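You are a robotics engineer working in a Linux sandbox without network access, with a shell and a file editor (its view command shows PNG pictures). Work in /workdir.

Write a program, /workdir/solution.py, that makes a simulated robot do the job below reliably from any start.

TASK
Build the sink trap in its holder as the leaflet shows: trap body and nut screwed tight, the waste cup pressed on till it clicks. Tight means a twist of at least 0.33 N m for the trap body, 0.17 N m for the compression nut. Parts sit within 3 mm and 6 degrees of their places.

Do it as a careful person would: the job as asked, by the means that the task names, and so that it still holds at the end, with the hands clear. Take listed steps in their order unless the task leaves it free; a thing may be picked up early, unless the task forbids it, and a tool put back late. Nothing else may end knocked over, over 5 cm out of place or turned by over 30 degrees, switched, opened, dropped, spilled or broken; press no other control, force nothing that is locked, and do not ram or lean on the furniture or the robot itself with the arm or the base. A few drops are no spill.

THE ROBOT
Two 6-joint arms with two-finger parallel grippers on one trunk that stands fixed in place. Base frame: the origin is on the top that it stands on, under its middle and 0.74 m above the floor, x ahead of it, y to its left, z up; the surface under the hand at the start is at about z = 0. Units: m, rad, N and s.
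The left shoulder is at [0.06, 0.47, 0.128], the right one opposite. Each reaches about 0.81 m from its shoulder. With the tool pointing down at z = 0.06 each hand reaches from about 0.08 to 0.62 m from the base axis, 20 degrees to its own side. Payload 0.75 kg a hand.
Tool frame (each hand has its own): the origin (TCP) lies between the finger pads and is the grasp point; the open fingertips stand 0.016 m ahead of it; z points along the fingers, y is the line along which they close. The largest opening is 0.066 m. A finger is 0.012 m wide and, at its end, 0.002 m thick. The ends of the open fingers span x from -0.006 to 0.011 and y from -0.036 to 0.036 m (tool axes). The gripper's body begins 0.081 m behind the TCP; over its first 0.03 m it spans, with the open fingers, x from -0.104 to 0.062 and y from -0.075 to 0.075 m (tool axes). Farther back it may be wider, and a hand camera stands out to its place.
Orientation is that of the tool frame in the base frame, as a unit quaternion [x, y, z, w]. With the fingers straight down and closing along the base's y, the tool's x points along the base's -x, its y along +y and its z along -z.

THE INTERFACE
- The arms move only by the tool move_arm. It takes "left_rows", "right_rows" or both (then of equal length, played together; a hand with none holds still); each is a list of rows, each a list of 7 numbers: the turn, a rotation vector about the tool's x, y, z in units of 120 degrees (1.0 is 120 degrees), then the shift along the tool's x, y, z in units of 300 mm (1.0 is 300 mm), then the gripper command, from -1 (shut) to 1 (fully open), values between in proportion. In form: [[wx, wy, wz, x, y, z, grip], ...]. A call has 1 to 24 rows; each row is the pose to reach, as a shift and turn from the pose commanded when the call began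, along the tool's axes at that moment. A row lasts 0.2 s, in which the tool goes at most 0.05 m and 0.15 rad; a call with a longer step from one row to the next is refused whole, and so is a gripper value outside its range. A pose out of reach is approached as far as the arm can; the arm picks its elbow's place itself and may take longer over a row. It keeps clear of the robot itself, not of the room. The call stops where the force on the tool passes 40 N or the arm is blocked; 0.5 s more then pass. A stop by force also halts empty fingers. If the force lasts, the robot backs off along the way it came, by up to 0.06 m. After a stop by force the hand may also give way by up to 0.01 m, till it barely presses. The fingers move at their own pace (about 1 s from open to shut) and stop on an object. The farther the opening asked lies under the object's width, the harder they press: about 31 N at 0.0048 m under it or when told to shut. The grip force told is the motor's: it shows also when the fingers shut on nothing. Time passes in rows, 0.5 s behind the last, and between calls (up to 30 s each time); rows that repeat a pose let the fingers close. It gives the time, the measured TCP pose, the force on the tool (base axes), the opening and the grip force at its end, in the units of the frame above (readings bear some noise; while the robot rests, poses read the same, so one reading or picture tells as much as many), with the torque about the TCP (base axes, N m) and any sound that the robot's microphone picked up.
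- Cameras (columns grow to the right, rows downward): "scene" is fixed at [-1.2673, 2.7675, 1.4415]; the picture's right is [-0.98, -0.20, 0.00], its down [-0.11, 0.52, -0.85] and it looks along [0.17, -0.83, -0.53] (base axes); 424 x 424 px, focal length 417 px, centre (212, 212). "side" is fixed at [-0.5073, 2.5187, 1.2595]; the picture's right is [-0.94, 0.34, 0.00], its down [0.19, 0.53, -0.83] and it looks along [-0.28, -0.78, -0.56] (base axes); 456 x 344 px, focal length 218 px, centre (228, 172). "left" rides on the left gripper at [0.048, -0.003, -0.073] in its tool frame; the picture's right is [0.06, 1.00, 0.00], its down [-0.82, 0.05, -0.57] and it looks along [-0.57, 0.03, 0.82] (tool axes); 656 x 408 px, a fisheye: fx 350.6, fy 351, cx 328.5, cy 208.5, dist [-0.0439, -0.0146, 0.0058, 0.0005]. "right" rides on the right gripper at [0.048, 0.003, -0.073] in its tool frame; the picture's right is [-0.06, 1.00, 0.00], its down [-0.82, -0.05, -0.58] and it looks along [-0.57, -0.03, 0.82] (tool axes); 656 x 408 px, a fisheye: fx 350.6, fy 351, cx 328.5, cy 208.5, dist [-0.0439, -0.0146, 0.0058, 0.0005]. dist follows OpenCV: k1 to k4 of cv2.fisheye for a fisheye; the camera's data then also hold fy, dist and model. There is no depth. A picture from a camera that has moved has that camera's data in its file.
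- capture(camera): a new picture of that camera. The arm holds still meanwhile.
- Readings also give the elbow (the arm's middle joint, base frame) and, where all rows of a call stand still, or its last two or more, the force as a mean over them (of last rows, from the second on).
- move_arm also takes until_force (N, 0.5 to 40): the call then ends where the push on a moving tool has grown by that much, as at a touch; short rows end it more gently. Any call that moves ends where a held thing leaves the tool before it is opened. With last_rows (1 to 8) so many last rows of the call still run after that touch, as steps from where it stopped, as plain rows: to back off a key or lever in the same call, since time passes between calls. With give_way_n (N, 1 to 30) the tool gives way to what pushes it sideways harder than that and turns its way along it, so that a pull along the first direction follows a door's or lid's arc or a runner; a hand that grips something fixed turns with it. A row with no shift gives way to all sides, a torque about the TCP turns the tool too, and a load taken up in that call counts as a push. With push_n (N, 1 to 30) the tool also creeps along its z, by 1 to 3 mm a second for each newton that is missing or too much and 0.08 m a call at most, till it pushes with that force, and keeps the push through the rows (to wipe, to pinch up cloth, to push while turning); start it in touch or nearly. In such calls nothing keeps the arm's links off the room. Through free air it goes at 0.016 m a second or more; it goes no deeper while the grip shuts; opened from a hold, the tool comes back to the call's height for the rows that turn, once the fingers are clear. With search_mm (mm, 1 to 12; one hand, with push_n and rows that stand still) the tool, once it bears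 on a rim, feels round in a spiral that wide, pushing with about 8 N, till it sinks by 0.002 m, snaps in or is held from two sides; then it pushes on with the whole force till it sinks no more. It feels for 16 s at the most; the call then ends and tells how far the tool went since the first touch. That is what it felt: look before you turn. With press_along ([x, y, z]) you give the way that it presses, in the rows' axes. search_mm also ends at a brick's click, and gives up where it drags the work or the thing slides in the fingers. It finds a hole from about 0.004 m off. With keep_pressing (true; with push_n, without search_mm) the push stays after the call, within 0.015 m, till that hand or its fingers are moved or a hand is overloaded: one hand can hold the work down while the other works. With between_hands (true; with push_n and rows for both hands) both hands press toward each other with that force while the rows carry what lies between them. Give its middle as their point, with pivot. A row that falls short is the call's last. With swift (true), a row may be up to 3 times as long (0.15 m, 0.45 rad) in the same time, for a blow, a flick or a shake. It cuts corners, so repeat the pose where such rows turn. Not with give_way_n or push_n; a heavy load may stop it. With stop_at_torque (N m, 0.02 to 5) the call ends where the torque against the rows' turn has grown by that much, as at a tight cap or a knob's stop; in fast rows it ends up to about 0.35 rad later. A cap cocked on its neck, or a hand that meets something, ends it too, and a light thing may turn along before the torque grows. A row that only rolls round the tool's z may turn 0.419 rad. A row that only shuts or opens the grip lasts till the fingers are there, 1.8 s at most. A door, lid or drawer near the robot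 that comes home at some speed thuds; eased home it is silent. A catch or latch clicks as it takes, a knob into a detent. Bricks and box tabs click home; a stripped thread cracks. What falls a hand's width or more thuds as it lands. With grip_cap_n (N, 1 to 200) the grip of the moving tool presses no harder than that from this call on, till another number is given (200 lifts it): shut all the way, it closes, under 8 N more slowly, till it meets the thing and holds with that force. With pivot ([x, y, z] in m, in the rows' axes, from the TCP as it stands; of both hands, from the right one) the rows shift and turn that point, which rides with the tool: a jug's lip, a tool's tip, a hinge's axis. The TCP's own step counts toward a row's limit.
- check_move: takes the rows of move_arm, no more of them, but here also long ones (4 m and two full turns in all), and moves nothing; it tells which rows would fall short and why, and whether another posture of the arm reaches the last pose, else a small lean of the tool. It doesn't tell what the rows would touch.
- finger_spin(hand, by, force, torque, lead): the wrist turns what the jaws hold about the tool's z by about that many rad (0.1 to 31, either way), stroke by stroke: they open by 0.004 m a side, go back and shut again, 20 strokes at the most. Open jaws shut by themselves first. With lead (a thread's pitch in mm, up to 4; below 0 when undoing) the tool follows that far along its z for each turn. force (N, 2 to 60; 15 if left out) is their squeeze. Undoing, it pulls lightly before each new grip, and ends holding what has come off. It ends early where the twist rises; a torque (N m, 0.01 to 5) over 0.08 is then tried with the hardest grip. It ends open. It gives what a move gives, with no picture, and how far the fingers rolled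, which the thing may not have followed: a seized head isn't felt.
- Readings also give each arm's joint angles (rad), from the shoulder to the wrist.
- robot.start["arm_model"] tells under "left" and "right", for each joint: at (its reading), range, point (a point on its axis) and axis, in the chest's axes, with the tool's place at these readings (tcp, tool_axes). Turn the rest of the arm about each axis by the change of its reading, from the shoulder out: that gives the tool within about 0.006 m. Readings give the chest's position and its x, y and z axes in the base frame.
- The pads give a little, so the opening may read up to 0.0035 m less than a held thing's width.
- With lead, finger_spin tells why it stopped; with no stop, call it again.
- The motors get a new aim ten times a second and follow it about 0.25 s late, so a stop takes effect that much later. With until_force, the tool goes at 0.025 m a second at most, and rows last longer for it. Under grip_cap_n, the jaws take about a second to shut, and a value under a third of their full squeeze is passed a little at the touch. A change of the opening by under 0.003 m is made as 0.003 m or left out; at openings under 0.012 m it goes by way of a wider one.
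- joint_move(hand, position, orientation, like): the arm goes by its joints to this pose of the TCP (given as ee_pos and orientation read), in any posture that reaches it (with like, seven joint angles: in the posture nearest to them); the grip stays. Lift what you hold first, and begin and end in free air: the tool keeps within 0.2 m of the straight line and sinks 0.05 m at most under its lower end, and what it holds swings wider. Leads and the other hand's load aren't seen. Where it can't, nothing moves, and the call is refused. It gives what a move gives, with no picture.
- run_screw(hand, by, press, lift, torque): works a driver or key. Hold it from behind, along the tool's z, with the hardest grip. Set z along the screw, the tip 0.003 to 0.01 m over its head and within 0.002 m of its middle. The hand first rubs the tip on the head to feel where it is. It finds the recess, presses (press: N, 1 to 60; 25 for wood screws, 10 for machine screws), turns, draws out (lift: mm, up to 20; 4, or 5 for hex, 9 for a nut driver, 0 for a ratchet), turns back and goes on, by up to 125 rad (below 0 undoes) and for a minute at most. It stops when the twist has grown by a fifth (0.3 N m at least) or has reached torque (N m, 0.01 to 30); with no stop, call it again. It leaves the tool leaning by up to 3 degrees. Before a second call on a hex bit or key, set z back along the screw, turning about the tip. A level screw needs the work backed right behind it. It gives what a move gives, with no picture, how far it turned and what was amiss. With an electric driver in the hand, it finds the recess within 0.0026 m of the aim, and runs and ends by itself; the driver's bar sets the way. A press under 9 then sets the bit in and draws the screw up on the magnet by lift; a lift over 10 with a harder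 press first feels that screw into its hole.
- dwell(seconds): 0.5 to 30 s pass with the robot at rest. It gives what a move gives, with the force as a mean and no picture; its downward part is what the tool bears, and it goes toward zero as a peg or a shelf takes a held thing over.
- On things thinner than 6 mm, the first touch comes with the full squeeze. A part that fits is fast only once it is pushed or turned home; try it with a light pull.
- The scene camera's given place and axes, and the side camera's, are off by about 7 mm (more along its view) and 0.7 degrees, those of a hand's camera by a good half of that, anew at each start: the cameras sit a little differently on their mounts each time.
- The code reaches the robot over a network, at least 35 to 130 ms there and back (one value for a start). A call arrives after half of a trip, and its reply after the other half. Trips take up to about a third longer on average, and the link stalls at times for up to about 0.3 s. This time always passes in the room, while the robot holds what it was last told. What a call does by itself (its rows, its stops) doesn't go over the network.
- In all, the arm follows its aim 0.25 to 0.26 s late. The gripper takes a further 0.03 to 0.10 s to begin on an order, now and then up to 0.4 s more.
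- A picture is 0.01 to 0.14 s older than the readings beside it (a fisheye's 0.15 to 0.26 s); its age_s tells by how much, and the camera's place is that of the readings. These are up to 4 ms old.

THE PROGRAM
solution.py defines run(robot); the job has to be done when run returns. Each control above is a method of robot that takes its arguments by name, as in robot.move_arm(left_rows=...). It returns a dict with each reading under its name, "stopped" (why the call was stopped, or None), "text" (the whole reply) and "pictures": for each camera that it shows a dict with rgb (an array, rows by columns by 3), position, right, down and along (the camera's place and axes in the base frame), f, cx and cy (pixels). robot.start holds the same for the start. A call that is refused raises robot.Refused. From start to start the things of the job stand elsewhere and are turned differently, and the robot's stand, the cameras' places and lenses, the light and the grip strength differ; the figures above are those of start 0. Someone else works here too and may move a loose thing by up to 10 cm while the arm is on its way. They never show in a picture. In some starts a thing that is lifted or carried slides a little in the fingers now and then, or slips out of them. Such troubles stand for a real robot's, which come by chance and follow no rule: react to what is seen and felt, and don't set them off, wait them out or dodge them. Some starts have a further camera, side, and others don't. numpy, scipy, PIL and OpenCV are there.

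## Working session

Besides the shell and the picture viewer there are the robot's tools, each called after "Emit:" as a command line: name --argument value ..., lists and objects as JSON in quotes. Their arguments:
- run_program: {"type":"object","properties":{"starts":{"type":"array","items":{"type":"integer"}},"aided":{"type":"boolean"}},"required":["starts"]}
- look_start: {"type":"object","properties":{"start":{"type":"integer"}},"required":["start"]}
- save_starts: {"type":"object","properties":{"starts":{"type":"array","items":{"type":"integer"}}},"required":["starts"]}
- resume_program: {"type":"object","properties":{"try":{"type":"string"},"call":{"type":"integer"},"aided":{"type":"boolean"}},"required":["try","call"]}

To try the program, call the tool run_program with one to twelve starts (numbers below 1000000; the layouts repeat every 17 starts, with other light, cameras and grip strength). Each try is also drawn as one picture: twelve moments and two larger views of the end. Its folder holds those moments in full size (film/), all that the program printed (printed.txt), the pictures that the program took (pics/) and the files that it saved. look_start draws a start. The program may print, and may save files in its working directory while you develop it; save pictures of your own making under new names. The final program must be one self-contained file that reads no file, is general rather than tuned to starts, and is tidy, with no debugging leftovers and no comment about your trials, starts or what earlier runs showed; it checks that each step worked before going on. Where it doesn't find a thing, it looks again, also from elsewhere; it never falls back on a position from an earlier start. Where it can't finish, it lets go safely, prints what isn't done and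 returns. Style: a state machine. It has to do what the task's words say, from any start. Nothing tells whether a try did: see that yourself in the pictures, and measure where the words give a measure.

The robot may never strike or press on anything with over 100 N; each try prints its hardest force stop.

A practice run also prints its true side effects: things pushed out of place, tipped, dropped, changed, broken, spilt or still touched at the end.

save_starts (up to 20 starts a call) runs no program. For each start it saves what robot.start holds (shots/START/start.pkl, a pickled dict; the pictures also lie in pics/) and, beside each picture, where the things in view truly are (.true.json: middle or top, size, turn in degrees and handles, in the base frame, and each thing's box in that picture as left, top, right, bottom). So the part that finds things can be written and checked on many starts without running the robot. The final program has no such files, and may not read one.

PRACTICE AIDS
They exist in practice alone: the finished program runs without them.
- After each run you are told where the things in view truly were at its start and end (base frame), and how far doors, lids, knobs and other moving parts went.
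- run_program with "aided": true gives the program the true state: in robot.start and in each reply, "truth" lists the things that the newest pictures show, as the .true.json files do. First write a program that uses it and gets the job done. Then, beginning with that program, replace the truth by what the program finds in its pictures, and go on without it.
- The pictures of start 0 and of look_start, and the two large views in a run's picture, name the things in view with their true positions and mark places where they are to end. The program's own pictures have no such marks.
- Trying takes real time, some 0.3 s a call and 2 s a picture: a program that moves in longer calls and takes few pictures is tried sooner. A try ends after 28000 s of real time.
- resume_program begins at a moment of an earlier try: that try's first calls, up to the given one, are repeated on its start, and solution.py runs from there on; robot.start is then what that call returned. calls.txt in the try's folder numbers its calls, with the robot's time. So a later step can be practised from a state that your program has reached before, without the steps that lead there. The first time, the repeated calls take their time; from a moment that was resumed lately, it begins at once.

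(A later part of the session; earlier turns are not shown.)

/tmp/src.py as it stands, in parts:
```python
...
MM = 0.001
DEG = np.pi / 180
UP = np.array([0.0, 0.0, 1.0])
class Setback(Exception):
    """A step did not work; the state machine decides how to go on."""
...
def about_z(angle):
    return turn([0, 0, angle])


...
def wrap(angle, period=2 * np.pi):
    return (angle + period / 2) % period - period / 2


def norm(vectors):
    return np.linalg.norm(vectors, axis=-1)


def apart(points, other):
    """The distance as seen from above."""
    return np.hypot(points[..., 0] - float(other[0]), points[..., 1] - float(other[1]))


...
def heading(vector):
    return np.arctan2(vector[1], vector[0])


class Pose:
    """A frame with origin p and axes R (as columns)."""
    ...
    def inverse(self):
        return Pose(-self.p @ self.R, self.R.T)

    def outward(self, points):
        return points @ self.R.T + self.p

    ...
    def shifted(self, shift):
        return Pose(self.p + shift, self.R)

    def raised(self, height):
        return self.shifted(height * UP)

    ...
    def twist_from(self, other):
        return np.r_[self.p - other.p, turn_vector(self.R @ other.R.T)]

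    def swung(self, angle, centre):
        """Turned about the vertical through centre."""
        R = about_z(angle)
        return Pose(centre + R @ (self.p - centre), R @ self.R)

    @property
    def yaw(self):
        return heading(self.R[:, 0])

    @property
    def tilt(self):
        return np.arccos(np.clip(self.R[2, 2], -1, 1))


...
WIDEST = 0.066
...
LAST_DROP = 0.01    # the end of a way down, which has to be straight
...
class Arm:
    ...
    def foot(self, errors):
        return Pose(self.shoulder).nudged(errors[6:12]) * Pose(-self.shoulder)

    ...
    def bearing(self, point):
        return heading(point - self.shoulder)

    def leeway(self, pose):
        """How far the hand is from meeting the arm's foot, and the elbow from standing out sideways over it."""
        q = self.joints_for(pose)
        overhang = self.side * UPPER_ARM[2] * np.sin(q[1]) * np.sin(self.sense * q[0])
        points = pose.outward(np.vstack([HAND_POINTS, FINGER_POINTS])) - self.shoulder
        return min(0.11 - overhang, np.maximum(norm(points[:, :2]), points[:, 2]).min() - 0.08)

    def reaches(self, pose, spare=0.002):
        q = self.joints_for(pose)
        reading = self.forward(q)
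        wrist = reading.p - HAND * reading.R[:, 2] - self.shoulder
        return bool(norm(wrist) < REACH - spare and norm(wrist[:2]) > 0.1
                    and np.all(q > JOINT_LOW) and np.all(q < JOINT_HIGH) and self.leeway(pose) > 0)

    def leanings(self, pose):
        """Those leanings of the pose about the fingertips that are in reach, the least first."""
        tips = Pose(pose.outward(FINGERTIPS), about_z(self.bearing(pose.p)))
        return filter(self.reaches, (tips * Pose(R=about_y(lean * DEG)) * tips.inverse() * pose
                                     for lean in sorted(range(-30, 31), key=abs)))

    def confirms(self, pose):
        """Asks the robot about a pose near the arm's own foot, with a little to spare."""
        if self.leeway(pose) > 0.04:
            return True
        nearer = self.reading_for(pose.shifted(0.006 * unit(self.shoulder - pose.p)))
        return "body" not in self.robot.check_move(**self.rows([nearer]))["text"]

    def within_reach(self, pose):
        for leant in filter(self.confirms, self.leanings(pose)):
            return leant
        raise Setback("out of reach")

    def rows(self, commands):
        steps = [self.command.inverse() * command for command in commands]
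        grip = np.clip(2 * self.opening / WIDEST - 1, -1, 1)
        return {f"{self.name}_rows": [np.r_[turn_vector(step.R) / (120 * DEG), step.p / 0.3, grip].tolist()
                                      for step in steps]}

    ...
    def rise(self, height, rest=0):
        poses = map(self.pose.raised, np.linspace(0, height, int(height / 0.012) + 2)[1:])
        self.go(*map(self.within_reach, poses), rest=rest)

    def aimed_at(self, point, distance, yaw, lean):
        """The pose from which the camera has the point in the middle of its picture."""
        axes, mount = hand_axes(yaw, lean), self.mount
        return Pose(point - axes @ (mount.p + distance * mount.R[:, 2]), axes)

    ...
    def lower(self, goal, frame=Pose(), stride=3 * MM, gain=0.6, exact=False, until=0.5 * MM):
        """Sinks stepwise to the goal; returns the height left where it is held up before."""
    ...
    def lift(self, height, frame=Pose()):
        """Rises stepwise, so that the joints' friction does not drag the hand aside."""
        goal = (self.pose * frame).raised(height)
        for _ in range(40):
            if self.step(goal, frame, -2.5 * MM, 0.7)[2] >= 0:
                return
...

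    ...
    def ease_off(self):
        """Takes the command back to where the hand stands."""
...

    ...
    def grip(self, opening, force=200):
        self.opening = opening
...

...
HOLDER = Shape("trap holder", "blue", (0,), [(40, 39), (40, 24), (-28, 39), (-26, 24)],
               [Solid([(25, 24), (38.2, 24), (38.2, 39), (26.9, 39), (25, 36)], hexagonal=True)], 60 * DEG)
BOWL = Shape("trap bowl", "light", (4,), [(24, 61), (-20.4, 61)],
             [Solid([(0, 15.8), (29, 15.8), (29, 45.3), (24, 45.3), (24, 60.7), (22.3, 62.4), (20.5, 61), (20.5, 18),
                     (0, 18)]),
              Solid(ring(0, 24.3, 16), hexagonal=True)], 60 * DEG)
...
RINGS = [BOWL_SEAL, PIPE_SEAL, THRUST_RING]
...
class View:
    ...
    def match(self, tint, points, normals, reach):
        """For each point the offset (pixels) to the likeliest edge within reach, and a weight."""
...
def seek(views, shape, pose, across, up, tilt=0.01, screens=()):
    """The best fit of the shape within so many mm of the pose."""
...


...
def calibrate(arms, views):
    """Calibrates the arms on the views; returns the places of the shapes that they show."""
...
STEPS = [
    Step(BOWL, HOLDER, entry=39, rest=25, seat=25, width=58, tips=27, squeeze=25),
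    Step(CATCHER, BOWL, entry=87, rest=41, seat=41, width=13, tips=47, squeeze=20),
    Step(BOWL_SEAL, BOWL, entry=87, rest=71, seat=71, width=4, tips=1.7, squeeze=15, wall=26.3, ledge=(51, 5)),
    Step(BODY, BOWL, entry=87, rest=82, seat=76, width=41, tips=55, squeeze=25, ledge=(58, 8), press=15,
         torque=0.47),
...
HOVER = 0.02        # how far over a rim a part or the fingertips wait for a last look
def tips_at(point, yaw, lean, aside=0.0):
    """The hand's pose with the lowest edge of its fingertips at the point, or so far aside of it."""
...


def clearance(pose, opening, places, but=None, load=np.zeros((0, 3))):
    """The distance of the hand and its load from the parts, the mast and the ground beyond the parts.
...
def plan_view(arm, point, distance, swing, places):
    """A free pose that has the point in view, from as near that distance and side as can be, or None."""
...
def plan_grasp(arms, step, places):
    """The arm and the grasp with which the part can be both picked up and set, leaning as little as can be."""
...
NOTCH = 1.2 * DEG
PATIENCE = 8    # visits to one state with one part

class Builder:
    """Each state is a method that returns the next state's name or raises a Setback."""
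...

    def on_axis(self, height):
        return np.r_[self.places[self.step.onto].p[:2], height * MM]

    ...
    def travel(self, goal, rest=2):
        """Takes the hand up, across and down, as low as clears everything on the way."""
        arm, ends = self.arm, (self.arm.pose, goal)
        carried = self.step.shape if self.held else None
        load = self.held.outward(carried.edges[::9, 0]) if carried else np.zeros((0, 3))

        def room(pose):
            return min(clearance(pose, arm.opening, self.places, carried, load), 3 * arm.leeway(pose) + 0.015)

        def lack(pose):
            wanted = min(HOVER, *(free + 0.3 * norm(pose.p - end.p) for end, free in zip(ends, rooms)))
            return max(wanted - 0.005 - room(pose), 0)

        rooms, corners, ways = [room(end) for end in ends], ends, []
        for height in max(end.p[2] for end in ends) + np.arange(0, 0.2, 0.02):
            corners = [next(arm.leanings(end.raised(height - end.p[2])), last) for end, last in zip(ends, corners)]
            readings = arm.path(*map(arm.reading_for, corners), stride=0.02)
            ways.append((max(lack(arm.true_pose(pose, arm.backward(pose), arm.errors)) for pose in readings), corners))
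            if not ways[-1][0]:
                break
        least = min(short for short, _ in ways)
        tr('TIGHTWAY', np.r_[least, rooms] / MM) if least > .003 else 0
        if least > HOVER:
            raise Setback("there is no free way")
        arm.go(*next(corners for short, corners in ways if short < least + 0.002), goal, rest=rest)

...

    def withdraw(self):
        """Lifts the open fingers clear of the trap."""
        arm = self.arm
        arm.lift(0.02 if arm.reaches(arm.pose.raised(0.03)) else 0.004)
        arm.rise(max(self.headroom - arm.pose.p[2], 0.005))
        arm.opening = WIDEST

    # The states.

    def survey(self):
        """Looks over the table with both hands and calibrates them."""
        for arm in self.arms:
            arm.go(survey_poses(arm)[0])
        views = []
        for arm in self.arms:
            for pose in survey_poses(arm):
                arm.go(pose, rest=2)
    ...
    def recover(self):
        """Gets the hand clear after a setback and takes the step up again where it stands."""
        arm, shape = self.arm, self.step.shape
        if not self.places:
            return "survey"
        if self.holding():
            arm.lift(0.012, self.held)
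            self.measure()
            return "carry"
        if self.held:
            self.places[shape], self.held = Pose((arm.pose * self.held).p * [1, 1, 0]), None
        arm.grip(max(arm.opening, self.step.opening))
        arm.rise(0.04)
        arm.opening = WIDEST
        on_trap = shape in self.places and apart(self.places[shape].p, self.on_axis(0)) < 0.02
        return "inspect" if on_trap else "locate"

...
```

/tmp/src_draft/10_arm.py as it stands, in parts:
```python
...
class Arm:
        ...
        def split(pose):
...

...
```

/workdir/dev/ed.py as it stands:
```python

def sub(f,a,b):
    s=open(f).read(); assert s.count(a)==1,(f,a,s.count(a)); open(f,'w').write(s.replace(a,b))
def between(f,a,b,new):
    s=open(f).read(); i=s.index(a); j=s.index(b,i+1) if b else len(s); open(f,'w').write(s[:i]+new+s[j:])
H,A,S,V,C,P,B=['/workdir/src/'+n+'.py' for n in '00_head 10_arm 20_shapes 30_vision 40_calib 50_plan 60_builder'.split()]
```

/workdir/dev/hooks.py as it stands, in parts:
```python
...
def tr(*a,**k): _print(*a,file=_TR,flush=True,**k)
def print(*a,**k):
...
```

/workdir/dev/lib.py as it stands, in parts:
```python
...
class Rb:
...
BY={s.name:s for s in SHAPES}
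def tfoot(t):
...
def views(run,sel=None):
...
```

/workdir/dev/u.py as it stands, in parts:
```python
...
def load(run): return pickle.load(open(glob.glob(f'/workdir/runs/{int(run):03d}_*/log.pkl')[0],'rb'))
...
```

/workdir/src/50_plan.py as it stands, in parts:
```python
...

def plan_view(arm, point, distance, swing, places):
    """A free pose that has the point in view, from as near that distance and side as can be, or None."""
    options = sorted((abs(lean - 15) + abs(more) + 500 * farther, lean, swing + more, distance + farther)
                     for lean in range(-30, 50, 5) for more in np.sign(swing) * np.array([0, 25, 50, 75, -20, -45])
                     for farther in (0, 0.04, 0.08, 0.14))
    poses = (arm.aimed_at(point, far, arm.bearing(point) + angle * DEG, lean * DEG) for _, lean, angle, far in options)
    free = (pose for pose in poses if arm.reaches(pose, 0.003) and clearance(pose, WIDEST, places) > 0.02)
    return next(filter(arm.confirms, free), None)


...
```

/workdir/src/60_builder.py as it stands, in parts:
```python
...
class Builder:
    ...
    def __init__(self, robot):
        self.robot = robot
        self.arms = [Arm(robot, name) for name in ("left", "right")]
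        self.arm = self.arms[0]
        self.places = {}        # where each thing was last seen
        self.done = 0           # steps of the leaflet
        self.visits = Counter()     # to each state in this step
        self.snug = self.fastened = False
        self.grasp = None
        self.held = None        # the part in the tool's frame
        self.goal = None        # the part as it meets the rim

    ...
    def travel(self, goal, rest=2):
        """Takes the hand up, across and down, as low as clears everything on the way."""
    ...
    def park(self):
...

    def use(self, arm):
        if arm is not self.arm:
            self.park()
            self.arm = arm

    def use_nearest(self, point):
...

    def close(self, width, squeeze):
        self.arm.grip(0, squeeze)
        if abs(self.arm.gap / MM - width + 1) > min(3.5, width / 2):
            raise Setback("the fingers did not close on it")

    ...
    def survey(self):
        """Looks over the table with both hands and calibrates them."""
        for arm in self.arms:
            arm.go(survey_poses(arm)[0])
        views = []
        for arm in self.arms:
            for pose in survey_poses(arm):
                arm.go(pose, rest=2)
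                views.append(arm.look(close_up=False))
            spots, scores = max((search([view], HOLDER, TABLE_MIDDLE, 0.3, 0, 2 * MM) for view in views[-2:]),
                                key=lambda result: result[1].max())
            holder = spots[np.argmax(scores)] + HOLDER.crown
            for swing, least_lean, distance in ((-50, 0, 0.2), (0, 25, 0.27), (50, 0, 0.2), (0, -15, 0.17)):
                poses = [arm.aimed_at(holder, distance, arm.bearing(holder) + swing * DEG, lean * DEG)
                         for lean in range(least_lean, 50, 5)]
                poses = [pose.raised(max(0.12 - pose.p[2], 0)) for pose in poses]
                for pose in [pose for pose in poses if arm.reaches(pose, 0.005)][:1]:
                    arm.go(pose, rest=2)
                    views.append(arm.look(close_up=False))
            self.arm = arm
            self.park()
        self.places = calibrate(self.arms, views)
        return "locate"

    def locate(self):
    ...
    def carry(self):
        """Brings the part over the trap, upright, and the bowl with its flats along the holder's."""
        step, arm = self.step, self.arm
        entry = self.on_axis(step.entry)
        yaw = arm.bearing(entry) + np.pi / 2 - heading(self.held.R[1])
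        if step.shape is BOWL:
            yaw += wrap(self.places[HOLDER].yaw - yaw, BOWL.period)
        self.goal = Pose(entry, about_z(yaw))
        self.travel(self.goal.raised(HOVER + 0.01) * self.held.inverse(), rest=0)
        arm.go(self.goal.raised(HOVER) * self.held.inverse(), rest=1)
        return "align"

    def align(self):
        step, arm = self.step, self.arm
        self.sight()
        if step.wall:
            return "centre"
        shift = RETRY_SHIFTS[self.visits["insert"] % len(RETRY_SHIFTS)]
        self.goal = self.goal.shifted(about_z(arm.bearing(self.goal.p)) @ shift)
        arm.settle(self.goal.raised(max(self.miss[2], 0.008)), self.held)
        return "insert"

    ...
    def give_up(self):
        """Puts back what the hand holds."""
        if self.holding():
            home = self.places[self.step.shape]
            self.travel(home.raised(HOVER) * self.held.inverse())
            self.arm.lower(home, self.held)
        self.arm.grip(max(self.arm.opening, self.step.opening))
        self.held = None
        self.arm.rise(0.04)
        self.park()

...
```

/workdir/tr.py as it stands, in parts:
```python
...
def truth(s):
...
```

View /workdir/runs/039_start117/film.png

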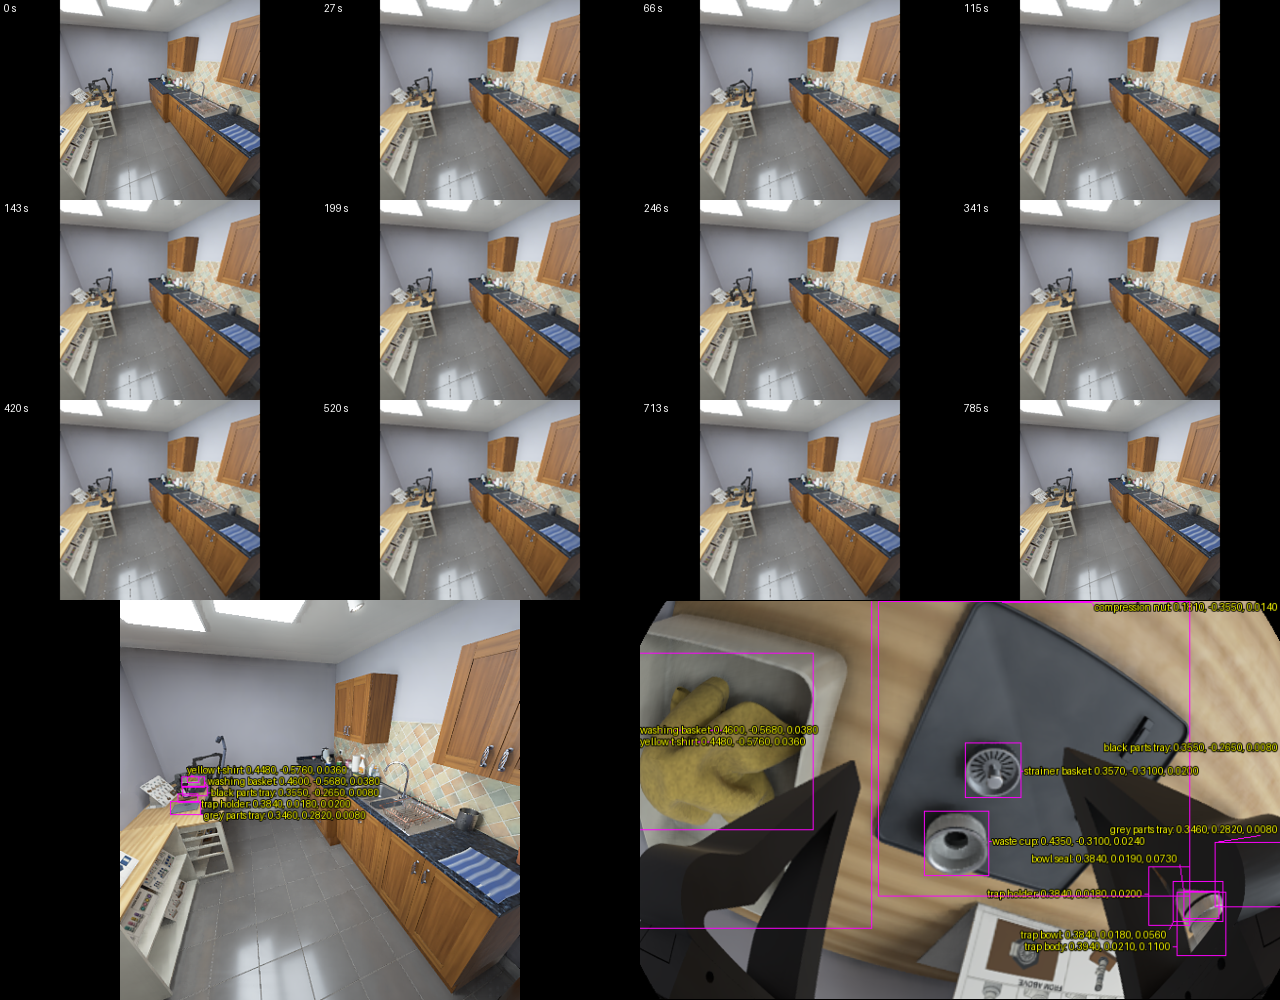

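```bash
cd /workdir/dev; cat > e1.py <<'P'
from ed import *
between(P,'def plan_grasp','def plan_stroke','''def plan_grasp(arms, step, places):
    """The arm and the grasp for a part, leaning just as far as it takes to reach the trap with it.

    Where that is cramped, an easier grasp serves to move the part to an open spot first.
    """
    point = places[step.shape].p + step.tips * MM * UP
    above = np.r_[places[step.onto].p[:2], (step.entry + step.tips) * MM + HOVER + 0.01]
    leans, options = np.arange(-30, 51, 5) * DEG, []
    for arm, aside in product([arm for arm in arms if arm.side * point[1] > -0.1], {step.wall * MM, -step.wall * MM}):
        direct = [lean for lean in leans if arm.reaches(tips_at(above, arm.bearing(above), lean, aside), 0.003)]
        for lean, swing in product(leans if direct else [], np.arange(-135, 136, 15) * DEG):
            grasp = tips_at(point, arm.bearing(point) + swing, lean, aside)
            if arm.reaches(grasp, 0.01) and arm.reaches(grasp.raised(LAST_DROP)):
                room = clearance(grasp, step.opening, places, step.shape)
                cost = (abs(lean) if lean in direct else min(np.abs(direct)) + 0.5 * abs(lean) + 0.4) + 0.1 * abs(swing)
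                cost += 40 * max(0.025 - room, 0.035 - arm.leeway(grasp), 0)
                cost += 3 * grasp.R[0, 1] ** 4 * (step.shape in RINGS)      # the rings' rests run along x
                options += [(cost, arm, grasp)] * bool(room > 0)
    for _, arm, grasp in sorted(options, key=lambda option: option[0]):
        if arm.confirms(grasp):
            return arm, grasp
    raise Setback("no free grasp is in reach")


''')
P
python3 e1.py; cat > p1.py <<'P'
from lib import *
st=pickle.load(open('/workdir/shots/0/start.pkl','rb'))
for s in range(17):
    T=truth(s); B=Builder(Rb(st)); B.places={BY[n]:tfoot(t) for n,t in T.items() if n in BY}
    out=[];t0=time.time()
    for k,step in enumerate(STEPS):
        B.done=k
        if step.shape in B.places:
            p=B.places[step.shape].p; a=min(B.arms,key=lambda a:norm(p-a.shoulder))
            vs=[plan_view(a,p+step.shape.height/2*UP,.18,sw,B.places) for sw in(-28,28)]
            d=''.join('!' if v is None else '+' if norm((v*a.mount).p-p)>.23 else '' for v in vs)
            lw=min(a.leeway(v) for v in vs if v)
            if lw<.03: d+='v%d'%(lw/MM)
            try:
                arm,g=plan_grasp(B.arms,step,B.places); lean=np.arcsin(-g.R[2,0])
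                above = np.r_[B.places[step.onto].p[:2], (step.entry + step.tips) * MM + HOVER + 0.01]
                if not any(arm.reaches(tips_at(above, arm.bearing(above), lean, w*step.wall*MM), 0.003) for w in(1,-1)): d+='*'
                d+='%s%d/%d'%(arm.name[0],round(lean/DEG),round(wrap(heading(g.R[:,1])-np.pi/2-arm.bearing(p))/DEG))
                c,l=clearance(g,step.opening,B.places,step.shape)/MM,arm.leeway(g)/MM
                if c<20 or l<30: d+='(%d,%d)'%(c,l)
            except Setback as e: d+='NONE'
            out.append(d)
        else: out.append('-')
        B.places[step.shape]=Pose(B.on_axis(step.rest))
    print(s,*out,'%.0fs'%(time.time()-t0))
P
python3 p1.py
```

```text
0 l0/15 l0/-45 l0/30 v4l0/0 r25/0 r25/-45 r25/-60 v9r25/-45 r30/-30 r30/-45 2s
1 l0/-60 l5/-30 l0/45 v5*l-10/0 r0/45 v2r0/-45 v2r0/-60 v9*r-15/0 +r20/-45 v12r5/-60 2s
2 l0/15 l0/15 l0/30 v18l0/0 r35/0 r35/-30 r35/-45 v16r35/-45 r40/-30 r40/-30 2s
3 l0/-75 l0/-45 v18l0/-120 v11l0/0 r15/0 r15/-45 v28r15/-60 v0r20/-75 r20/-45 v4r25/-45 2s
4 l0/-60 l0/-45 l0/30 v3l0/0 r5/30 r5/-30 v17r5/-45 v9*r-15/0 +r5/60(15,133) +r10/-105 2s
5 l0/15 l0/30 v19l0/30 v18l0/0 r25/0 r25/-45 r25/-45 v5r25/-60 r25/-30 r30/-45 2s
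6 l0/0 l0/-15 l0/30 v0l-10/0 r20/0 r20/-45 r20/-45 v14*r-10/0 r25/-30 r25/-45 2s
7 l0/-75 l0/-45 l0/45 v12l0/0 r5/45 r10/-45 v3r5/-60 v13r10/-90 +r20/-60 v17r15/-60 2s
8 l0/-60 l5/-45 l0/30 v11l10/0 r15/-15 r15/-45 v22r15/-60 v8r15/-75 +r20/-60 r20/-60 2s
9 l0/15 l0/-30 l0/30 v0l0/0 r25/0 r25/-45 r25/-45 v14r25/-60 r25/-15 r30/-30 2s
10 l0/-60 l0/-45 l0/45 v8l-10/0 r10/-30 r10/-45 - v9r10/-105 +r20/-60 v15r15/-60 2s
11 l0/-45 l0/-30 l0/45 v0l0/0 r0/45 v12r0/-45 v4r0/-60 v7*r-20/15(18,35) +r0/60(16,114) v1r0/-60 2s
12 l0/15 l0/0 l0/45 v11l5/0 r0/45 r0/-30 v10r0/-45 v14*r-20/15 r0/60(16,134) +r5/-105 2s
13 l0/-75 l0/-60 l0/15 v0l0/0 r25/0 r25/-45 r25/-75 v0r25/-45 r30/-30 r30/-30 2s
14 l0/-75 l0/-45 l0/30 v5l0/0 r25/0 r25/-45 r20/-60 v4r25/-60 r25/-30 r30/-45 2s
15 l5/15 l5/-30 l0/30 l10/0 r20/0 r20/-30 r20/-45 v10*r-15/15 +r25/-45(18,143) r30/-60 2s
16 l0/-60 l5/-45 l0/30 v1l5/0 r0/45 r0/-30 v8r0/-45 v10r0/-75 +r0/60(16,120) v15r5/-45 2s
```

```bash
cd /workdir/dev; cat > e1.py <<'P'
from ed import *
between(P,'def plan_view','def plan_grasp','''def cramp(arm, pose):
    """The cost of a pose near the arm's own foot."""
    return 40 * max(0.035 - arm.leeway(pose), 0)


def plan_view(arm, point, distance, swing, places):
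    """A free pose that has the point in view, from as near that distance and side as can be, or None."""
    options = []
    for lean, more, farther in product(range(-30, 50, 5), (0, 25, 50, 75, -20, -45), (0, 0.04, 0.08, 0.14)):
        yaw = arm.bearing(point) + (swing + np.sign(swing) * more) * DEG
        pose = arm.aimed_at(point, distance + farther, yaw, lean * DEG)
        if arm.reaches(pose, 0.003):
            options.append(((abs(lean - 15) + abs(more)) * DEG + 9 * farther + 0.4 * cramp(arm, pose), pose))
    poses = (pose for _, pose in sorted(options, key=lambda option: option[0]))
    return next((pose for pose in poses if clearance(pose, WIDEST, places) > HOVER and arm.confirms(pose)), None)


''')
sub(P,'''                cost += 40 * max(0.025 - room, 0.035 - arm.leeway(grasp), 0)
''','''                cost += max(40 * (0.025 - room), cramp(arm, grasp))
''')
sub(B,'''        self.done = 0 ''','''        self.spots = []         # level places where parts have stood
        self.done = 0 ''')
sub(B,'''        self.places = calibrate(self.arms, views)
''','''        self.places = calibrate(self.arms, views)
        self.spots = [place.p for shape, place in self.places.items() if shape not in RINGS + [HOLDER]]
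''')
sub(B,'''    def close(self, width''','''    def upright_at(self, point):
        """The held part standing at the point, turned so that the wrist is straight."""
        return Pose(point, about_z(self.arm.bearing(point) + np.pi / 2 - heading(self.held.R[1])))

    def put_down(self, place):
        arm, step = self.arm, self.step
        self.travel(arm.within_reach(place.raised(HOVER) * self.held.inverse()))
        if arm.lower(place, self.held) > 6 * MM:
            raise Setback("something is in the way")
        arm.grip(step.opening)
        self.places[step.shape], self.held = place, None
        arm.lift(0.008)
        arm.rise(step.shape.height - step.tips * MM + HOVER)
        arm.opening = WIDEST

    def close(self, width''')
between(B,'''        entry = self.on_axis(step.entry)
        yaw =''','''        self.travel(self.goal.raised(HOVER + 0.01)''','''        self.goal = self.upright_at(self.on_axis(step.entry))
        if step.shape is BOWL:
            self.goal = self.goal.swung(wrap(self.places[HOLDER].yaw - self.goal.yaw, BOWL.period), self.goal.p)
        if not arm.reaches(self.goal.raised(HOVER + 0.005) * self.held.inverse(), 0):
            return "regrip"
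''')
sub(B,'''    def align(self):''','''    def regrip(self):
        """Puts the part down on an open spot, where it can be gripped in a better way."""
        arm, shape = self.arm, self.step.shape
        load = self.held.outward(shape.edges[::9, 0])
        for spot in sorted(self.spots, key=lambda spot: abs(apart(spot, arm.shoulder) - 0.42)):
            place = self.upright_at(spot)
            pose = place * self.held.inverse()
            if arm.reaches(pose, 0.01) and clearance(pose, self.step.opening, self.places, shape, load) > 0.01:
                tr('regrip', spot / MM)
                self.put_down(place)
                return "locate"
        raise Setback("no spot is free")

    def align(self):''')
between(B,'''            home = self.places[self.step.shape]''','''        self.park()

    def finish''','''            self.put_down(self.places[self.step.shape])
''')
P
python3 e1.py; sed -n '/def give_up/,$p' ../src/60_builder.py; python3 p1.py | cut -c1-200 | head -8
```

```text
    def give_up(self):
        """Puts back what the hand holds."""
        if self.holding():
            self.put_down(self.places[self.step.shape])
        self.park()

    def finish(self):
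        self.park()
        print("The sink trap is built.")


def run(robot):
    Builder(robot).run()
0 l0/15 l0/-45 l0/30 l0/0 r25/0 r25/-45 r25/-60 r25/-45 r30/-30 r30/-45 5s
1 l0/-60 l5/-30 l0/45 *l-10/0 r0/45 r0/-45 r0/-60 v25*r-15/0 +r20/-45 r5/-60 4s
2 l0/15 l0/15 l0/30 l0/0 r35/0 r35/-30 r35/-45 r35/-45 r40/-30 r40/-30 5s
3 l0/-75 l0/-45 l0/-120 l0/0 r15/0 r15/-45 r15/-60 r20/-75 r20/-45 r25/-45 5s
4 l0/-60 l0/-45 l0/30 l0/0 r5/30 r5/-30 r5/-45 *r-15/0 +r5/60(15,133) +r10/-105 4s
5 l0/15 l0/30 v19l0/30 l0/0 r25/0 r25/-45 r25/-45 r25/-60 r25/-30 r30/-45 4s
6 l0/0 l0/-15 l0/30 l-10/0 r20/0 r20/-45 r20/-45 *r-10/0 r25/-30 r25/-45 4s
7 l0/-75 l0/-45 l0/45 l0/0 r5/45 r10/-45 r5/-60 r10/-90 +r20/-60 r15/-60 4s
```

```bash
cd /workdir/dev; cat > e1.py <<'P'
from ed import *
between(B,'    def put_down(self, place):','        if arm.lower(place, self.held) > 6','''    def put_down(self, spots):
        """Stands the held part on the first of the spots that is free and in reach."""
        arm, step = self.arm, self.step
        for place in map(self.upright_at, spots):
            pose = place * self.held.inverse()
            if arm.reaches(pose, 0.01) and clearance(pose, step.opening, self.places, step.shape, self.load) > 0.005:
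                break
        else:
            raise Setback("no spot is free")
        tr('putdown', place.p / MM)
        self.travel(arm.within_reach(pose.raised(HOVER)))
''')
between(B,'''        arm, shape = self.arm, self.step.shape
        load =''','''    def align(self):''','''        self.put_down(sorted(self.spots, key=lambda spot: abs(apart(spot, self.arm.shoulder) - OPEN_RANGE)))
        return "locate"

''')
sub(B,'''PATIENCE = 8 ''','''OPEN_RANGE = 0.42   # the distance from the shoulder at which the hand can lean any way
PATIENCE = 8     ''')
sub(B,'''        load = self.held.outward(carried.edges[::9, 0]) if carried else np.zeros((0, 3))
''','''        load = self.load
''')
sub(B,'''    def on_axis(self''','''    @property
    def load(self):
        """Points of the held part, in the tool's frame."""
        return self.held.outward(self.step.shape.edges[::9, 0]) if self.held else np.zeros((0, 3))

    def on_axis(self''')
sub(B,'''            self.put_down(self.places[self.step.shape])
''','''            self.put_down([self.places[self.step.shape].p] + self.spots)
        self.back_off()
''')
sub(B,'''        arm.grip(max(arm.opening, self.step.opening))
        arm.rise(0.04)
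        arm.opening = WIDEST
        on_trap''','''        self.back_off()
        on_trap''')
sub(B,'''    # The states.
''','''    def back_off(self):
        """Opens the hand and takes it up from wherever it is."""
        arm = self.arm
        arm.ease_off()
        arm.grip(max(arm.opening, self.step.opening))
        arm.rise(0.04)
        arm.opening = WIDEST

    # The states.
''')
between(A,'    def within_reach','    def rows','''    def within_reach(self, pose):
        return next(filter(self.confirms, self.leanings(pose)), pose)

''')
P
python3 e1.py; cat > h1.py <<'P'
from lib import *
import sys,collections
R=collections.defaultdict(list)
for run in sys.argv[1:]:
  for path in sorted(glob.glob(f'/workdir/runs/{run}*')):
    seen=set()
    for v in views(path.split('/')[-1],lambda d:d['tag'].endswith('align')):
        if v.tag in seen: continue
        seen.add(v.tag); B=v.B; st=B.step
        def sup(sh,d=0):
            scr=[(s,B.places[s].shifted(d)) for s in B.stack if s is not sh]+[(st.shape,B.arm.pose*B.held)]
            f=seek([v],sh,B.places[sh].shifted(d),4,0,screens=scr); return f.support,f.count
        R[v.tag].append(sup(HOLDER)+sup(st.onto)+sup(HOLDER,np.array([0,.04,0]))+sup(st.onto,np.array([0,.04,0])))
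for k,r in R.items():
    r=np.array(r); print(k)
    for j,n in enumerate(['H','onto','H off','onto off']): print('   ',n,' '.join('%d/%d'%(a*100,b) for a,b in r[:,2*j:2*j+2]))
P
python3 h1.py 039
```

```text
0align
    H 72/64 74/46 73/62 67/67 77/64 60/51 69/53 58/40
    onto 72/64 74/46 73/62 67/67 77/64 60/51 69/53 58/40
    H off 2/49 4/34 1/62 1/52 7/48 3/39 1/47 3/34
    onto off 2/49 4/34 1/62 1/52 7/48 3/39 1/47 3/34
1align
    H 81/45 87/43 75/32 82/52 85/38 82/44 80/53 66/29
    onto 71/131 73/126 69/138 63/136 71/135 62/132 64/133 68/129
    H off 4/26 3/27 1/10 4/27 2/25 3/25 4/26 6/18
    onto off 13/64 7/85 12/75 9/104 10/89 13/63 11/62 15/69
2align
    H 85/39 80/38 85/47 85/47 87/34 81/41 83/37 83/41
    onto 72/109 71/108 74/106 76/118 69/115 57/108 67/98 77/96
    H off 7/18 6/20 16/36 5/18 4/15 8/13 6/33 7/18
    onto off 17/72 15/71 12/73 13/82 16/69 16/64 14/59 15/83
3align
    H 86/42 84/32 79/11 82/40 72/18 80/35 84/36 80/17
    onto 74/69 57/75 41/10 59/73 71/39 42/68 76/59 40/44
    H off 7/18 2/14 0/0 4/16 11/7 2/17 24/8 19/2
    onto off 16/49 8/53 6/15 9/51 34/13 11/27 9/53 8/22
4align
    H 0/0 86/7 23/3 0/0 78/14 83/28 58/38 0/0
    onto 46/174 51/185 50/138 49/100 54/156 48/218 46/225 46/140
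    H off 4/25 8/47 1/17 8/8 4/56 5/56 14/59 4/7
    onto off 12/180 12/134 12/201 14/102 15/134 17/97 15/124 10/135
5align
    H 90/4 87/14 63/5 0/0 81/17 77/27 74/32 0/0
    onto 50/67 54/55 67/66 55/70 63/47 62/69 57/60 70/67
    H off 15/36 11/72 4/45 4/16 11/54 10/66 15/65 2/24
    onto off 8/16 25/9 16/13 33/23 40/7 16/8 21/12 17/51
6align
    H 91/1 78/18 64/6 0/0 82/19 82/28 75/46 0/0
    onto 53/71 49/73 61/72 60/70 74/65 67/71 69/69 69/66
    H off 9/33 10/74 4/38 7/16 4/58 14/47 15/73 2/14
    onto off 10/51 5/43 12/53 14/51 6/42 16/56 22/45 7/38
7align
    H 78/10 49/5 0/0 83/17 73/38
    onto 76/14 76/11 71/28 46/23 56/26
    H off 15/55 3/28 14/12 15/47 8/57
    onto off 13/24 12/11 61/1 11/8 29/17
8align
    H 0/0 0/0 0/0 0/0 0/0
    onto 68/38 65/32 64/41 57/28 64/44
    H off 1/8 2/3 0/0 0/12 1/14
    onto off 9/6 29/3 38/5 5/4 4/4
9align
    H 80/1 0/0 0/0 86/6 72/20
    onto 55/85 39/97 42/94 50/106 45/92
    H off 6/25 2/6 0/0 3/31 15/57
    onto off 8/35 9/46 11/68 12/36 6/28
```

```bash
cd /workdir/dev; cat > h2.py <<'P'
import glob,pickle,numpy as np
order=['trap bowl','sediment catcher','bowl seal','trap body','inlet pipe','pipe seal','thrust ring','compression nut','waste cup','strainer basket']
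for path in sorted(glob.glob('/workdir/runs/0[23]*/views.pkl')):
    f=open(path,'rb'); last={}; ev=[]; first=None
    while 1:
        try: d=pickle.load(f)
        except EOFError: break
        if first is None: first=d['tag']
        k=int(''.join(c for c in d['tag'][:2] if c.isdigit()) or 0)
        for t in d['truth'] or []:
            n=t['name']; p=np.array(t['centre'][:2])
            if n in last and np.hypot(*(p-last[n][0]))>.008 and (n not in order or order.index(n)>k or order.index(n)==k and d['tag'][1:] in('locate','survey','search') or order.index(n)==k and d['tag'][1:]=='pick' and last[n][1][1:]!='pick'):
                ev.append(f"{n} {last[n][1]}{last[n][2]}->{d['tag']}{d['n']} {((p-last[n][0])*1000).round()}")
            last[n]=(p,d['tag'],d['n'])
    if first=='0survey' and ev: print(path.split('/')[-2],ev[:3])
P
python3 h2.py
```

```text
021_start0 ['trap body 0survey45->0locate49 [ 32. -37.]', 'trap body 0locate49->0locate51 [ 9. -9.]']
036_start103 ['bowl seal 2search302->2search305 [-61. -83.]', 'bowl seal 2search305->2search307 [84. 96.]', 'bowl seal 2search307->2search309 [  -7. -298.]']
036_start105 ['trap body 1inspect178->2locate180 [74.  0.]', 'trap body 2locate180->2locate182 [12.  0.]']
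036_start106 ['trap body 0survey45->0locate49 [53.  9.]']
039_start111 ['trap body 3locate276->3pick278 [65. 26.]']
039_start112 ['trap body 3locate252->3pick257 [ 21. -52.]']
039_start113 ['sediment catcher 1locate122->1locate124 [-23.  89.]']
```

```bash
cd /workdir; grep -h "^trap holder " runs/0[23]*/trace.txt | sed 's/[a-z ]* \(0\.\|None\)/ \1/g; s/0\././g' | cut -c1-120; grep -h "^held" runs/039*/trace.txt | awk '{print $3}' | sort -n | tr '\n' ' ' | cut -c1-600; ./e.sh 039 700
```

```text
 .60; .62; .55; .76; .43; .64; .68; .82; .77; .57; .56; 61 [.19 .28 .69]
 .45; .64; .59; .65; .46; .70; .79; .81; .70; .54; .49; 60 [.24 .44 1.29]
 .56; .68; .61; .73; .44; .52; .76; .81; .74; .53; .49; 60 [.21 .33 1.24]
 .55; .62; .54; .75; .43; .60; .69; .81; .76; .56; .55; 61 [.28 .4 .91]
 .55; .69; .61; .75; .49; .75; .84; .80; .74; .59; .52; 64 [.28 .4 .81]
 .56; .65; .56; .73; .46; .57; .76; .80; .70; .58; .51; 65 [.22 .42 1.33]
 .48; .67; .59; .68; .44; .60; .76; .84; .63; .49; .45; 59 [.23 .36 1.39]
 .65; .59; .61; .79; .41; .59; .70; .76; .68; .52; .53; 61 [.25 .36 .99]
 .58; .67; .61; .76; .48; .54; .68; .76; .60; .47; .43; 57 [.26 .45 .93]
 .69; .64; .59; .77; .45; .63; .70; .76; .73; .60; .60; 57 [.27 .45 .88]
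 .44; .64; .59; .73; .45; .57; .74; .84; .62; .55; .51; 58 [.2 .32 1.31]
 .60; .64; .62; .78; .47; .61; .78; .80; .61; .51; .48; 57 [.23 .36 1.26]
 .69; .60; .57; .77; .42; .62; .67; .80; .55; .50; .51; 55 [.2 .34 1.05]
 .56; .68; .61; .74; .49; .64; .78; .80; .69; .53; .51; 64 [.21 .41 .84]
 .60; .64; .58; .77; .41; .62; .69; .82; .61; .53; .56; 64 [.22 .4 .69]
 .56; .61; .56; .77; .42; .62; .71; .83; .74; .56; .55; 58 [.19 .34 .87]
 .54; .67; .59; .75; .48; .74; .85; .78; .74; .59; .51; 64 [.24 .41 .98]
 .53; .67; .61; .76; .47; .51; .67; .75; .59; .46; .41; 56 [.25 .47 .94]
 .66; .63; .58; .73; .45; .64; .72; .80; .72; .61; .58; 57 [.22 .44 1.05]
 .44; .64; .59; .72; .46; .60; .76; .84; .63; .55; .50; 58 [.19 .34 1.42]
 .69; .58; .55; .77; .42; .61; .68; .79; .56; .50; .51; 54 [.21 .37 1.12]
 .59; .64; .57; .75; .43; .59; .68; .85; .69; .51; .51; 58 [.24 .36 .9 ]
 .60; .62; .62; .73; .43; .61; .77; .83; .75; .51; .45; 70 [.28 .45 .87]
 .51; .62; .58; .73; .46; .60; .75; .81; .72; .55; .55; 65 [.2 .32 .92]
 .58; .70; .61; .76; .50; .71; .84; .81; .70; .57; .48; 59 [.27 .38 2.35]
 .47; .64; .54; .71; .45; .52; .75; .81; .69; .52; .47; 58 [.22 .35 .76]
 .70; .62; .63; .75; .45; .62; .72; .82; .71; .63; .58; 58 [.24 .43 1.03]
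 .36; .63; .57; .68; .43; .59; .75; .85; .68; .53; .52; 56 [.25 .41 1.67]
 .65; .65; .53; .72; .46; .59; .71; .76; .65; .56; .57; 62 [.29 .4 .84]
 .60; .59; .57; .80; .38; .62; .65; .78; .60; .53; .55; 55 [.22 .35 .89]
 .64; .64; .61; .72; .46; .61; .78; .83; .71; .60; .56; 66 [.21 .4 .62]
 .58; .69; .65; .74; .45; .59; .79; .84; .74; .55; .47; 59 [.19 .32 .93]
 .64; .65; .62; .78; .43; .57; .69; .78; .56; .45; .43; 57 [.24 .37 .59]
 .52; .67; .60; .75; .54; .63; .79; .84; .75; .61; .55; 64 [.22 .39 .95]
 .57; .68; .54; .71; .45; .70; .81; .82; .72; .56; .51; 59 [.2 .38 1.14]
 .50; .60; .55; .66; .45; .59; .77; .87; .67; .51; .48; 64 [.3 .53 1.57]
 .61; .67; .61; .78; .47; .55; .67; .78; .66; .51; .52; 64 [.25 .41 2.02]
0.35 0.37 0.37 0.38 0.39 0.42 0.43 0.43 0.43 0.43 0.44 0.44 0.45 0.45 0.45 0.45 0.46 0.46 0.46 0.46 0.46 0.47 0.47 0.47 0.48 0.48 0.48 0.48 0.48 0.48 0.48 0.49 0.49 0.49 0.49 0.5 0.5 0.5 0.5 0.5 0.51 0.51 0.51 0.51 0.51 0.51 0.51 0.52 0.52 0.53 0.54 0.55 0.55 0.56 0.56 0.56 0.56 0.56 0.57 0.57 0.57 0.57 0.57 0.58 0.58 0.58 0.58 0.59 0.59 0.6 0.6 0.6 0.61 0.61 0.61 0.61 0.61 0.62 0.62 0.62 0.62 0.63 0.63 0.63 0.63 0.63 0.63 0.63 0.63 0.64 0.64 0.64 0.64 0.64 0.65 0.65 0.65 0.65 0.65 0.65 0.65 0.66 0.66 0.66 0.67 0.67 0.67 0.68 0.68 0.68 0.68 0.68 0.68 0.68 0.68 0.68 0.68 0.69 0.69 0.69 0.69 0.7
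##### 039_start108 7give745 <5insp553> inspect .05 64 [-3.6 6.7 2] .3 63 hung .84 16 <6inse633> held .0392 .65 [-.3 -.6 9.8 -.1 13.2 .2] miss [1.4 3.6 -10.2] <7loca660> locate .52 314 [-.2 .8 -4.7 0 0 0] 0 <7pick666> #667 check_move: right hand would fall short: row 1 (row 1: the arm would meet the robot's body; short by .019 m and .576 rad; ano pick right lean 35 .73 144 [.1 -.8 2.6] <7carr696> TIGHTWAY [35 36.6 30.8] compression nut, carry: there is no free way <7carr702> TIGHTWAY [35.5 37.6 30.8] compression nut, carry: there is no free way <7carr708> TIGHTWAY [35.6 41.1 30.8] compression nut, carry: there is no free way <7carr714> TIGHTWAY [35.2 40.9 30.8] compression nut, carry: there is no free way <7carr720> TIG
##### 039_start109 10fini1058 <1inse141> held .0118 .39 [-3 -.1 12.1 0 5.6 -0] <2insp242> inspect .25 218 [.9 -2.5 11.7] 1.2 -55 hung .69 16 <10fini1058> The sink trap is built.
##### 039_start110 10fini1147 <1inse145> held .0118 .49 [-6.3 .4 10.2 -.1 .7 -.1] <2insp235> inspect .3 207 [-.6 .4 11.7] .9 -42 hung .76 16 <3tigh411> trap body, tighten: it is not tight yet <5insp709> inspect .06 101 [-3.4 2.8 7.4] 2.3 53 hung .79 14 <8pres1053> press 6.2 [-.7 2.3 2.6] [-5.6 10.1 12.9] <8insp1085> inspect .53 392 [3.2 -.4 -.9] .7 92 <9insp1143> inspect .41 290 [-1.3 -1.8 1.6] .3 82 <10fini1147> The sink trap is built.
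##### 039_start111 10fini1026 <0inse83> twist 5 10.4 twist -5 .1 <3pick276> pick left lean 0 .07 281 [7.8 2.1 6.4] trap body, pick: it is no longer there <3loca280> locate .09 511 [5.7 -6.9 7.4 0 -0 109.2] -6 <3sear286> search (np.float64(.49), array([331.68, 527.15,   1.11])) <9loca964> locate .47 362 [-.1 .6 -.1 0 -0 -0] 0 <9insp1022> inspect .37 273 [.2 -4.4 2.3] 1.9 56 <10fini1026> The sink trap is built.
##### 039_start112 10fini1127 <1inse145> held .0118 .47 [-3.5 -.5 11.1 .7 4.3 .1] miss [.8 -1.1 2.7] <3pick252> pick left lean 0 .09 273 [6.9 -.4 -7] trap body, pick: it is no longer there <3loca263> locate .1 616 [6 -3.4 -5.5 -0 -0 -8.9] 102 <3sear269> search (np.float64(.53), array([201.17, 298.73,   3.5 ])) <5insp594> inspect .05 103 [-3.8 2.6 13.9] 1.1 55 hung .73 15 <5insp646> inspect .08 113 [-1.1 .5 11.8] 1.9 55 hung .82 12 <10fini1127> The sink trap is built.
##### 039_start113 7give853 <1loca120> locate .32 170 [.8 -2.5 -1.9 -0 -0 0] 0 <1sear124> search (np.float64(.59), array([312.89, 233.31,   6.23])) <1inse169> held .0119 .43 [-2.4 .2 13.4 .5 7.4 -0] <1insp208> inspect .62 51 [-.9 -4.6 -1.4] 1.6 -17 <2insp259> inspect .45 151 [-.7 -3.1 4.7] 11.5 -60 hung .73 17 <2insp311> inspect .35 202 [.3 -0 10.4] 2.0 -61 hung .78 12 <6loca687> TIGHTWAY [3.9 26 24.1] <7pick747> #748 check_move: right hand would fall short: row 1 (row 1: the arm would meet the robot's body; short by .071 m and .419 rad; ano #749 check_move: right hand would fall short: row 1 (row 1: the arm would meet the robot's body; short by .07 m and .541 rad; anot compression nut, pick: no free grasp is in reach 
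##### 039_start114 10fini978 <1inse147> held .0118 .38 [-1.5 -.1 12.3 -.2 7.6 -.2] <10fini978> The sink trap is built.
##### 039_start117 7give913 <1inse144> held .0118 .42 [-2 -.1 13.6 .2 8.9 -.1] <3loca236> locate .48 523 [.2 -.4 -.1 -0 0 -.5] -125 <7pick595> #596 check_move: right hand would fall short: row 1 (row 1: the arm would meet the robot's body; short by .072 m and 1.885 rad; no #597 check_move: right hand would fall short: row 1 (row 1: the arm would meet the robot's body; short by .071 m and 2.129 rad; no #598 check_move: right hand would fall short: row 1 (row 1: the arm would meet the robot's body; short by .07 m and 2.356 rad; no  #599 check_move: right hand would fall short: row 1 (row 1: the arm would meet the robot's body; short by .071 m and 1.937 rad; no #600 check_move: right hand would fall short: row 1 (row 1: t
```

```bash
cd /workdir/dev; cat > st2.py <<'P'
import sys,glob,re,collections,numpy as np
R=collections.defaultdict(list)
for pat in sys.argv[1:]:
  for f in sorted(glob.glob(f'/workdir/runs/{pat}*/trace.txt')):
    for l in open(f):
        m=re.match(r'== (\d+)(\w+) call (\d+)',l)
        if m: k=int(m[1]); st=m[2]; continue
        w=l.replace('[',' ').replace(']',' ').split()
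        if w and w[0] in('locate','pick','inspect','held'):
            x=[float(t) for t in w[1:] if re.fullmatch(r'-?[\d.]+(e.\d+)?',t)]
            if w[0] in('pick','held'): x=x[1:]
            R[w[0] if w[0]!='held' else 'held'+('I' if st=='insert' else ''),k].append(x[:5])
for kind in('locate','pick','held','heldI','inspect'):
    for k in range(10):
        r=np.array(R[kind,k])
        if not len(r): continue
        s=np.sort(r[:,0]); g=r[r[:,0]>.33]
        print(kind,k,len(r),'sup',' '.join('%d'%(100*a) for a in s[:7]),'med %d'%(100*np.median(s)), *(['xy',np.sort(np.hypot(g[:,2],g[:,3]))[-4:].round(1),'z',np.percentile(g[:,4],[0,10,50,90,100]).round(1)] if kind in('inspect','pick') else []))
P
python3 st2.py 03[3-9]
```

```text
locate 0 16 sup 51 54 56 56 57 59 59 med 62
locate 1 17 sup 32 52 52 54 54 54 55 med 56
locate 2 23 sup 40 41 41 42 43 43 43 med 70
locate 3 19 sup 9 10 12 47 48 50 50 med 52
locate 4 14 sup 56 56 57 57 59 59 59 med 59
locate 5 14 sup 67 68 70 70 70 71 72 med 72
locate 6 14 sup 51 60 60 61 61 62 62 med 62
locate 7 37 sup 47 49 49 50 51 52 52 med 61
locate 8 9 sup 49 52 53 53 54 55 56 med 54
locate 9 10 sup 47 47 50 51 56 57 59 med 57
pick 0 16 sup 60 61 65 65 66 66 67 med 68 xy [0.6 0.6 0.8 0.9] z [ 0. -0. -0. -0.  0.]
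pick 1 16 sup 47 52 56 56 57 59 59 med 60 xy [0.7 0.7 0.9 1. ] z [0. 0. 0. 0. 0.]
pick 2 16 sup 70 72 72 72 72 74 75 med 77 xy [0.6 0.7 0.8 0.9] z [0. 0. 0. 0. 0.]
pick 3 16 sup 7 9 47 48 48 49 49 med 51 xy [0.5 0.5 0.6 0.7] z [0. 0. 0. 0. 0.]
pick 4 14 sup 56 62 63 65 67 67 68 med 68 xy [0.5 0.5 0.5 0.5] z [0. 0. 0. 0. 0.]
pick 5 14 sup 65 65 66 66 66 67 69 med 70 xy [0.6 0.7 0.8 0.8] z [0. 0. 0. 0. 0.]
pick 6 14 sup 54 60 60 62 62 62 63 med 63 xy [0.6 0.7 0.9 1.2] z [0. 0. 0. 0. 0.]
pick 7 21 sup 30 31 49 55 56 57 61 med 63 xy [1.2 1.7 1.8 2.2] z [0.  0.  0.  0.  2.6]
pick 8 9 sup 51 51 52 52 54 55 56 med 54 xy [0.3 0.4 0.5 0.5] z [0. 0. 0. 0. 0.]
pick 9 10 sup 45 47 50 55 55 56 57 med 55 xy [0.5 0.6 1.  1.1] z [ 0. -0.  0.  0.  0.]
held 0 32 sup 70 72 72 74 74 74 75 med 78
held 1 32 sup 66 68 71 72 72 73 73 med 79
held 2 61 sup 56 60 63 63 65 65 67 med 77
held 3 28 sup 43 43 45 45 45 46 46 med 47
held 4 28 sup 56 56 56 57 57 57 62 med 68
held 5 57 sup 59 59 63 64 65 66 66 med 72
held 6 40 sup 14 16 21 21 21 22 25 med 53
held 7 29 sup 57 61 61 62 65 65 66 med 70
held 8 18 sup 47 48 49 52 53 54 56 med 60
held 9 18 sup 37 40 44 44 45 45 46 med 48
heldI 0 16 sup 69 76 76 77 78 78 80 med 81
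heldI 1 16 sup 15 15 16 16 19 20 21 med 28
heldI 3 14 sup 43 44 44 45 46 47 47 med 47
heldI 4 14 sup 48 53 54 54 59 64 64 med 66
heldI 6 14 sup 25 26 28 28 33 36 56 med 59
heldI 7 9 sup 24 33 34 39 48 56 61 med 48
heldI 8 9 sup 49 51 51 52 56 60 61 med 56
heldI 9 9 sup 40 44 47 48 50 55 56 med 50
inspect 0 16 sup 69 69 70 70 72 73 73 med 73 xy [0.8 0.8 0.8 1.1] z [-1.2 -1.  -0.5 -0.3  0.4]
inspect 1 16 sup 43 44 48 49 51 51 52 med 52 xy [2.1 2.1 2.3 4.6] z [-1.4 -0.6 -0.4 -0.   0.1]
inspect 2 32 sup 11 16 25 25 25 30 35 med 57 xy [1.7 2.1 2.2 3.2] z [-1.3 -1.  -0.3  9.5 10.4]
inspect 3 44 sup 51 52 54 54 54 54 54 med 56 xy [1.  1.1 1.7 1.7] z [-1.  -0.8 -0.1  6.1  6.4]
inspect 4 14 sup 62 63 65 66 66 66 67 med 67 xy [1.7 2.1 2.1 2.3] z [-1.2 -1.1 -0.8 -0.5  0. ]
inspect 5 23 sup 5 5 5 5 6 6 6 med 61 xy [1.5 1.9 2.  2.5] z [-1.1 -0.9 -0.2  0.   1.2]
inspect 6 14 sup 62 65 67 67 68 69 69 med 69 xy [1.2 1.4 1.4 2.1] z [-1.5 -0.9 -0.6 -0.2  0.1]
inspect 7 27 sup 42 44 45 46 47 49 49 med 59 xy [1.4 1.7 2.  2.5] z [-3.8 -2.2 -0.9  5.3  6.1]
inspect 8 18 sup 50 50 52 52 52 53 53 med 53 xy [1.9 2.2 2.5 3.2] z [-1.4 -0.9  0.4  1.2  2. ]
inspect 9 9 sup 37 41 49 53 54 56 57 med 54 xy [1.7 2.2 2.4 4.4] z [-0.   0.2  0.6  1.7  2.3]
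```

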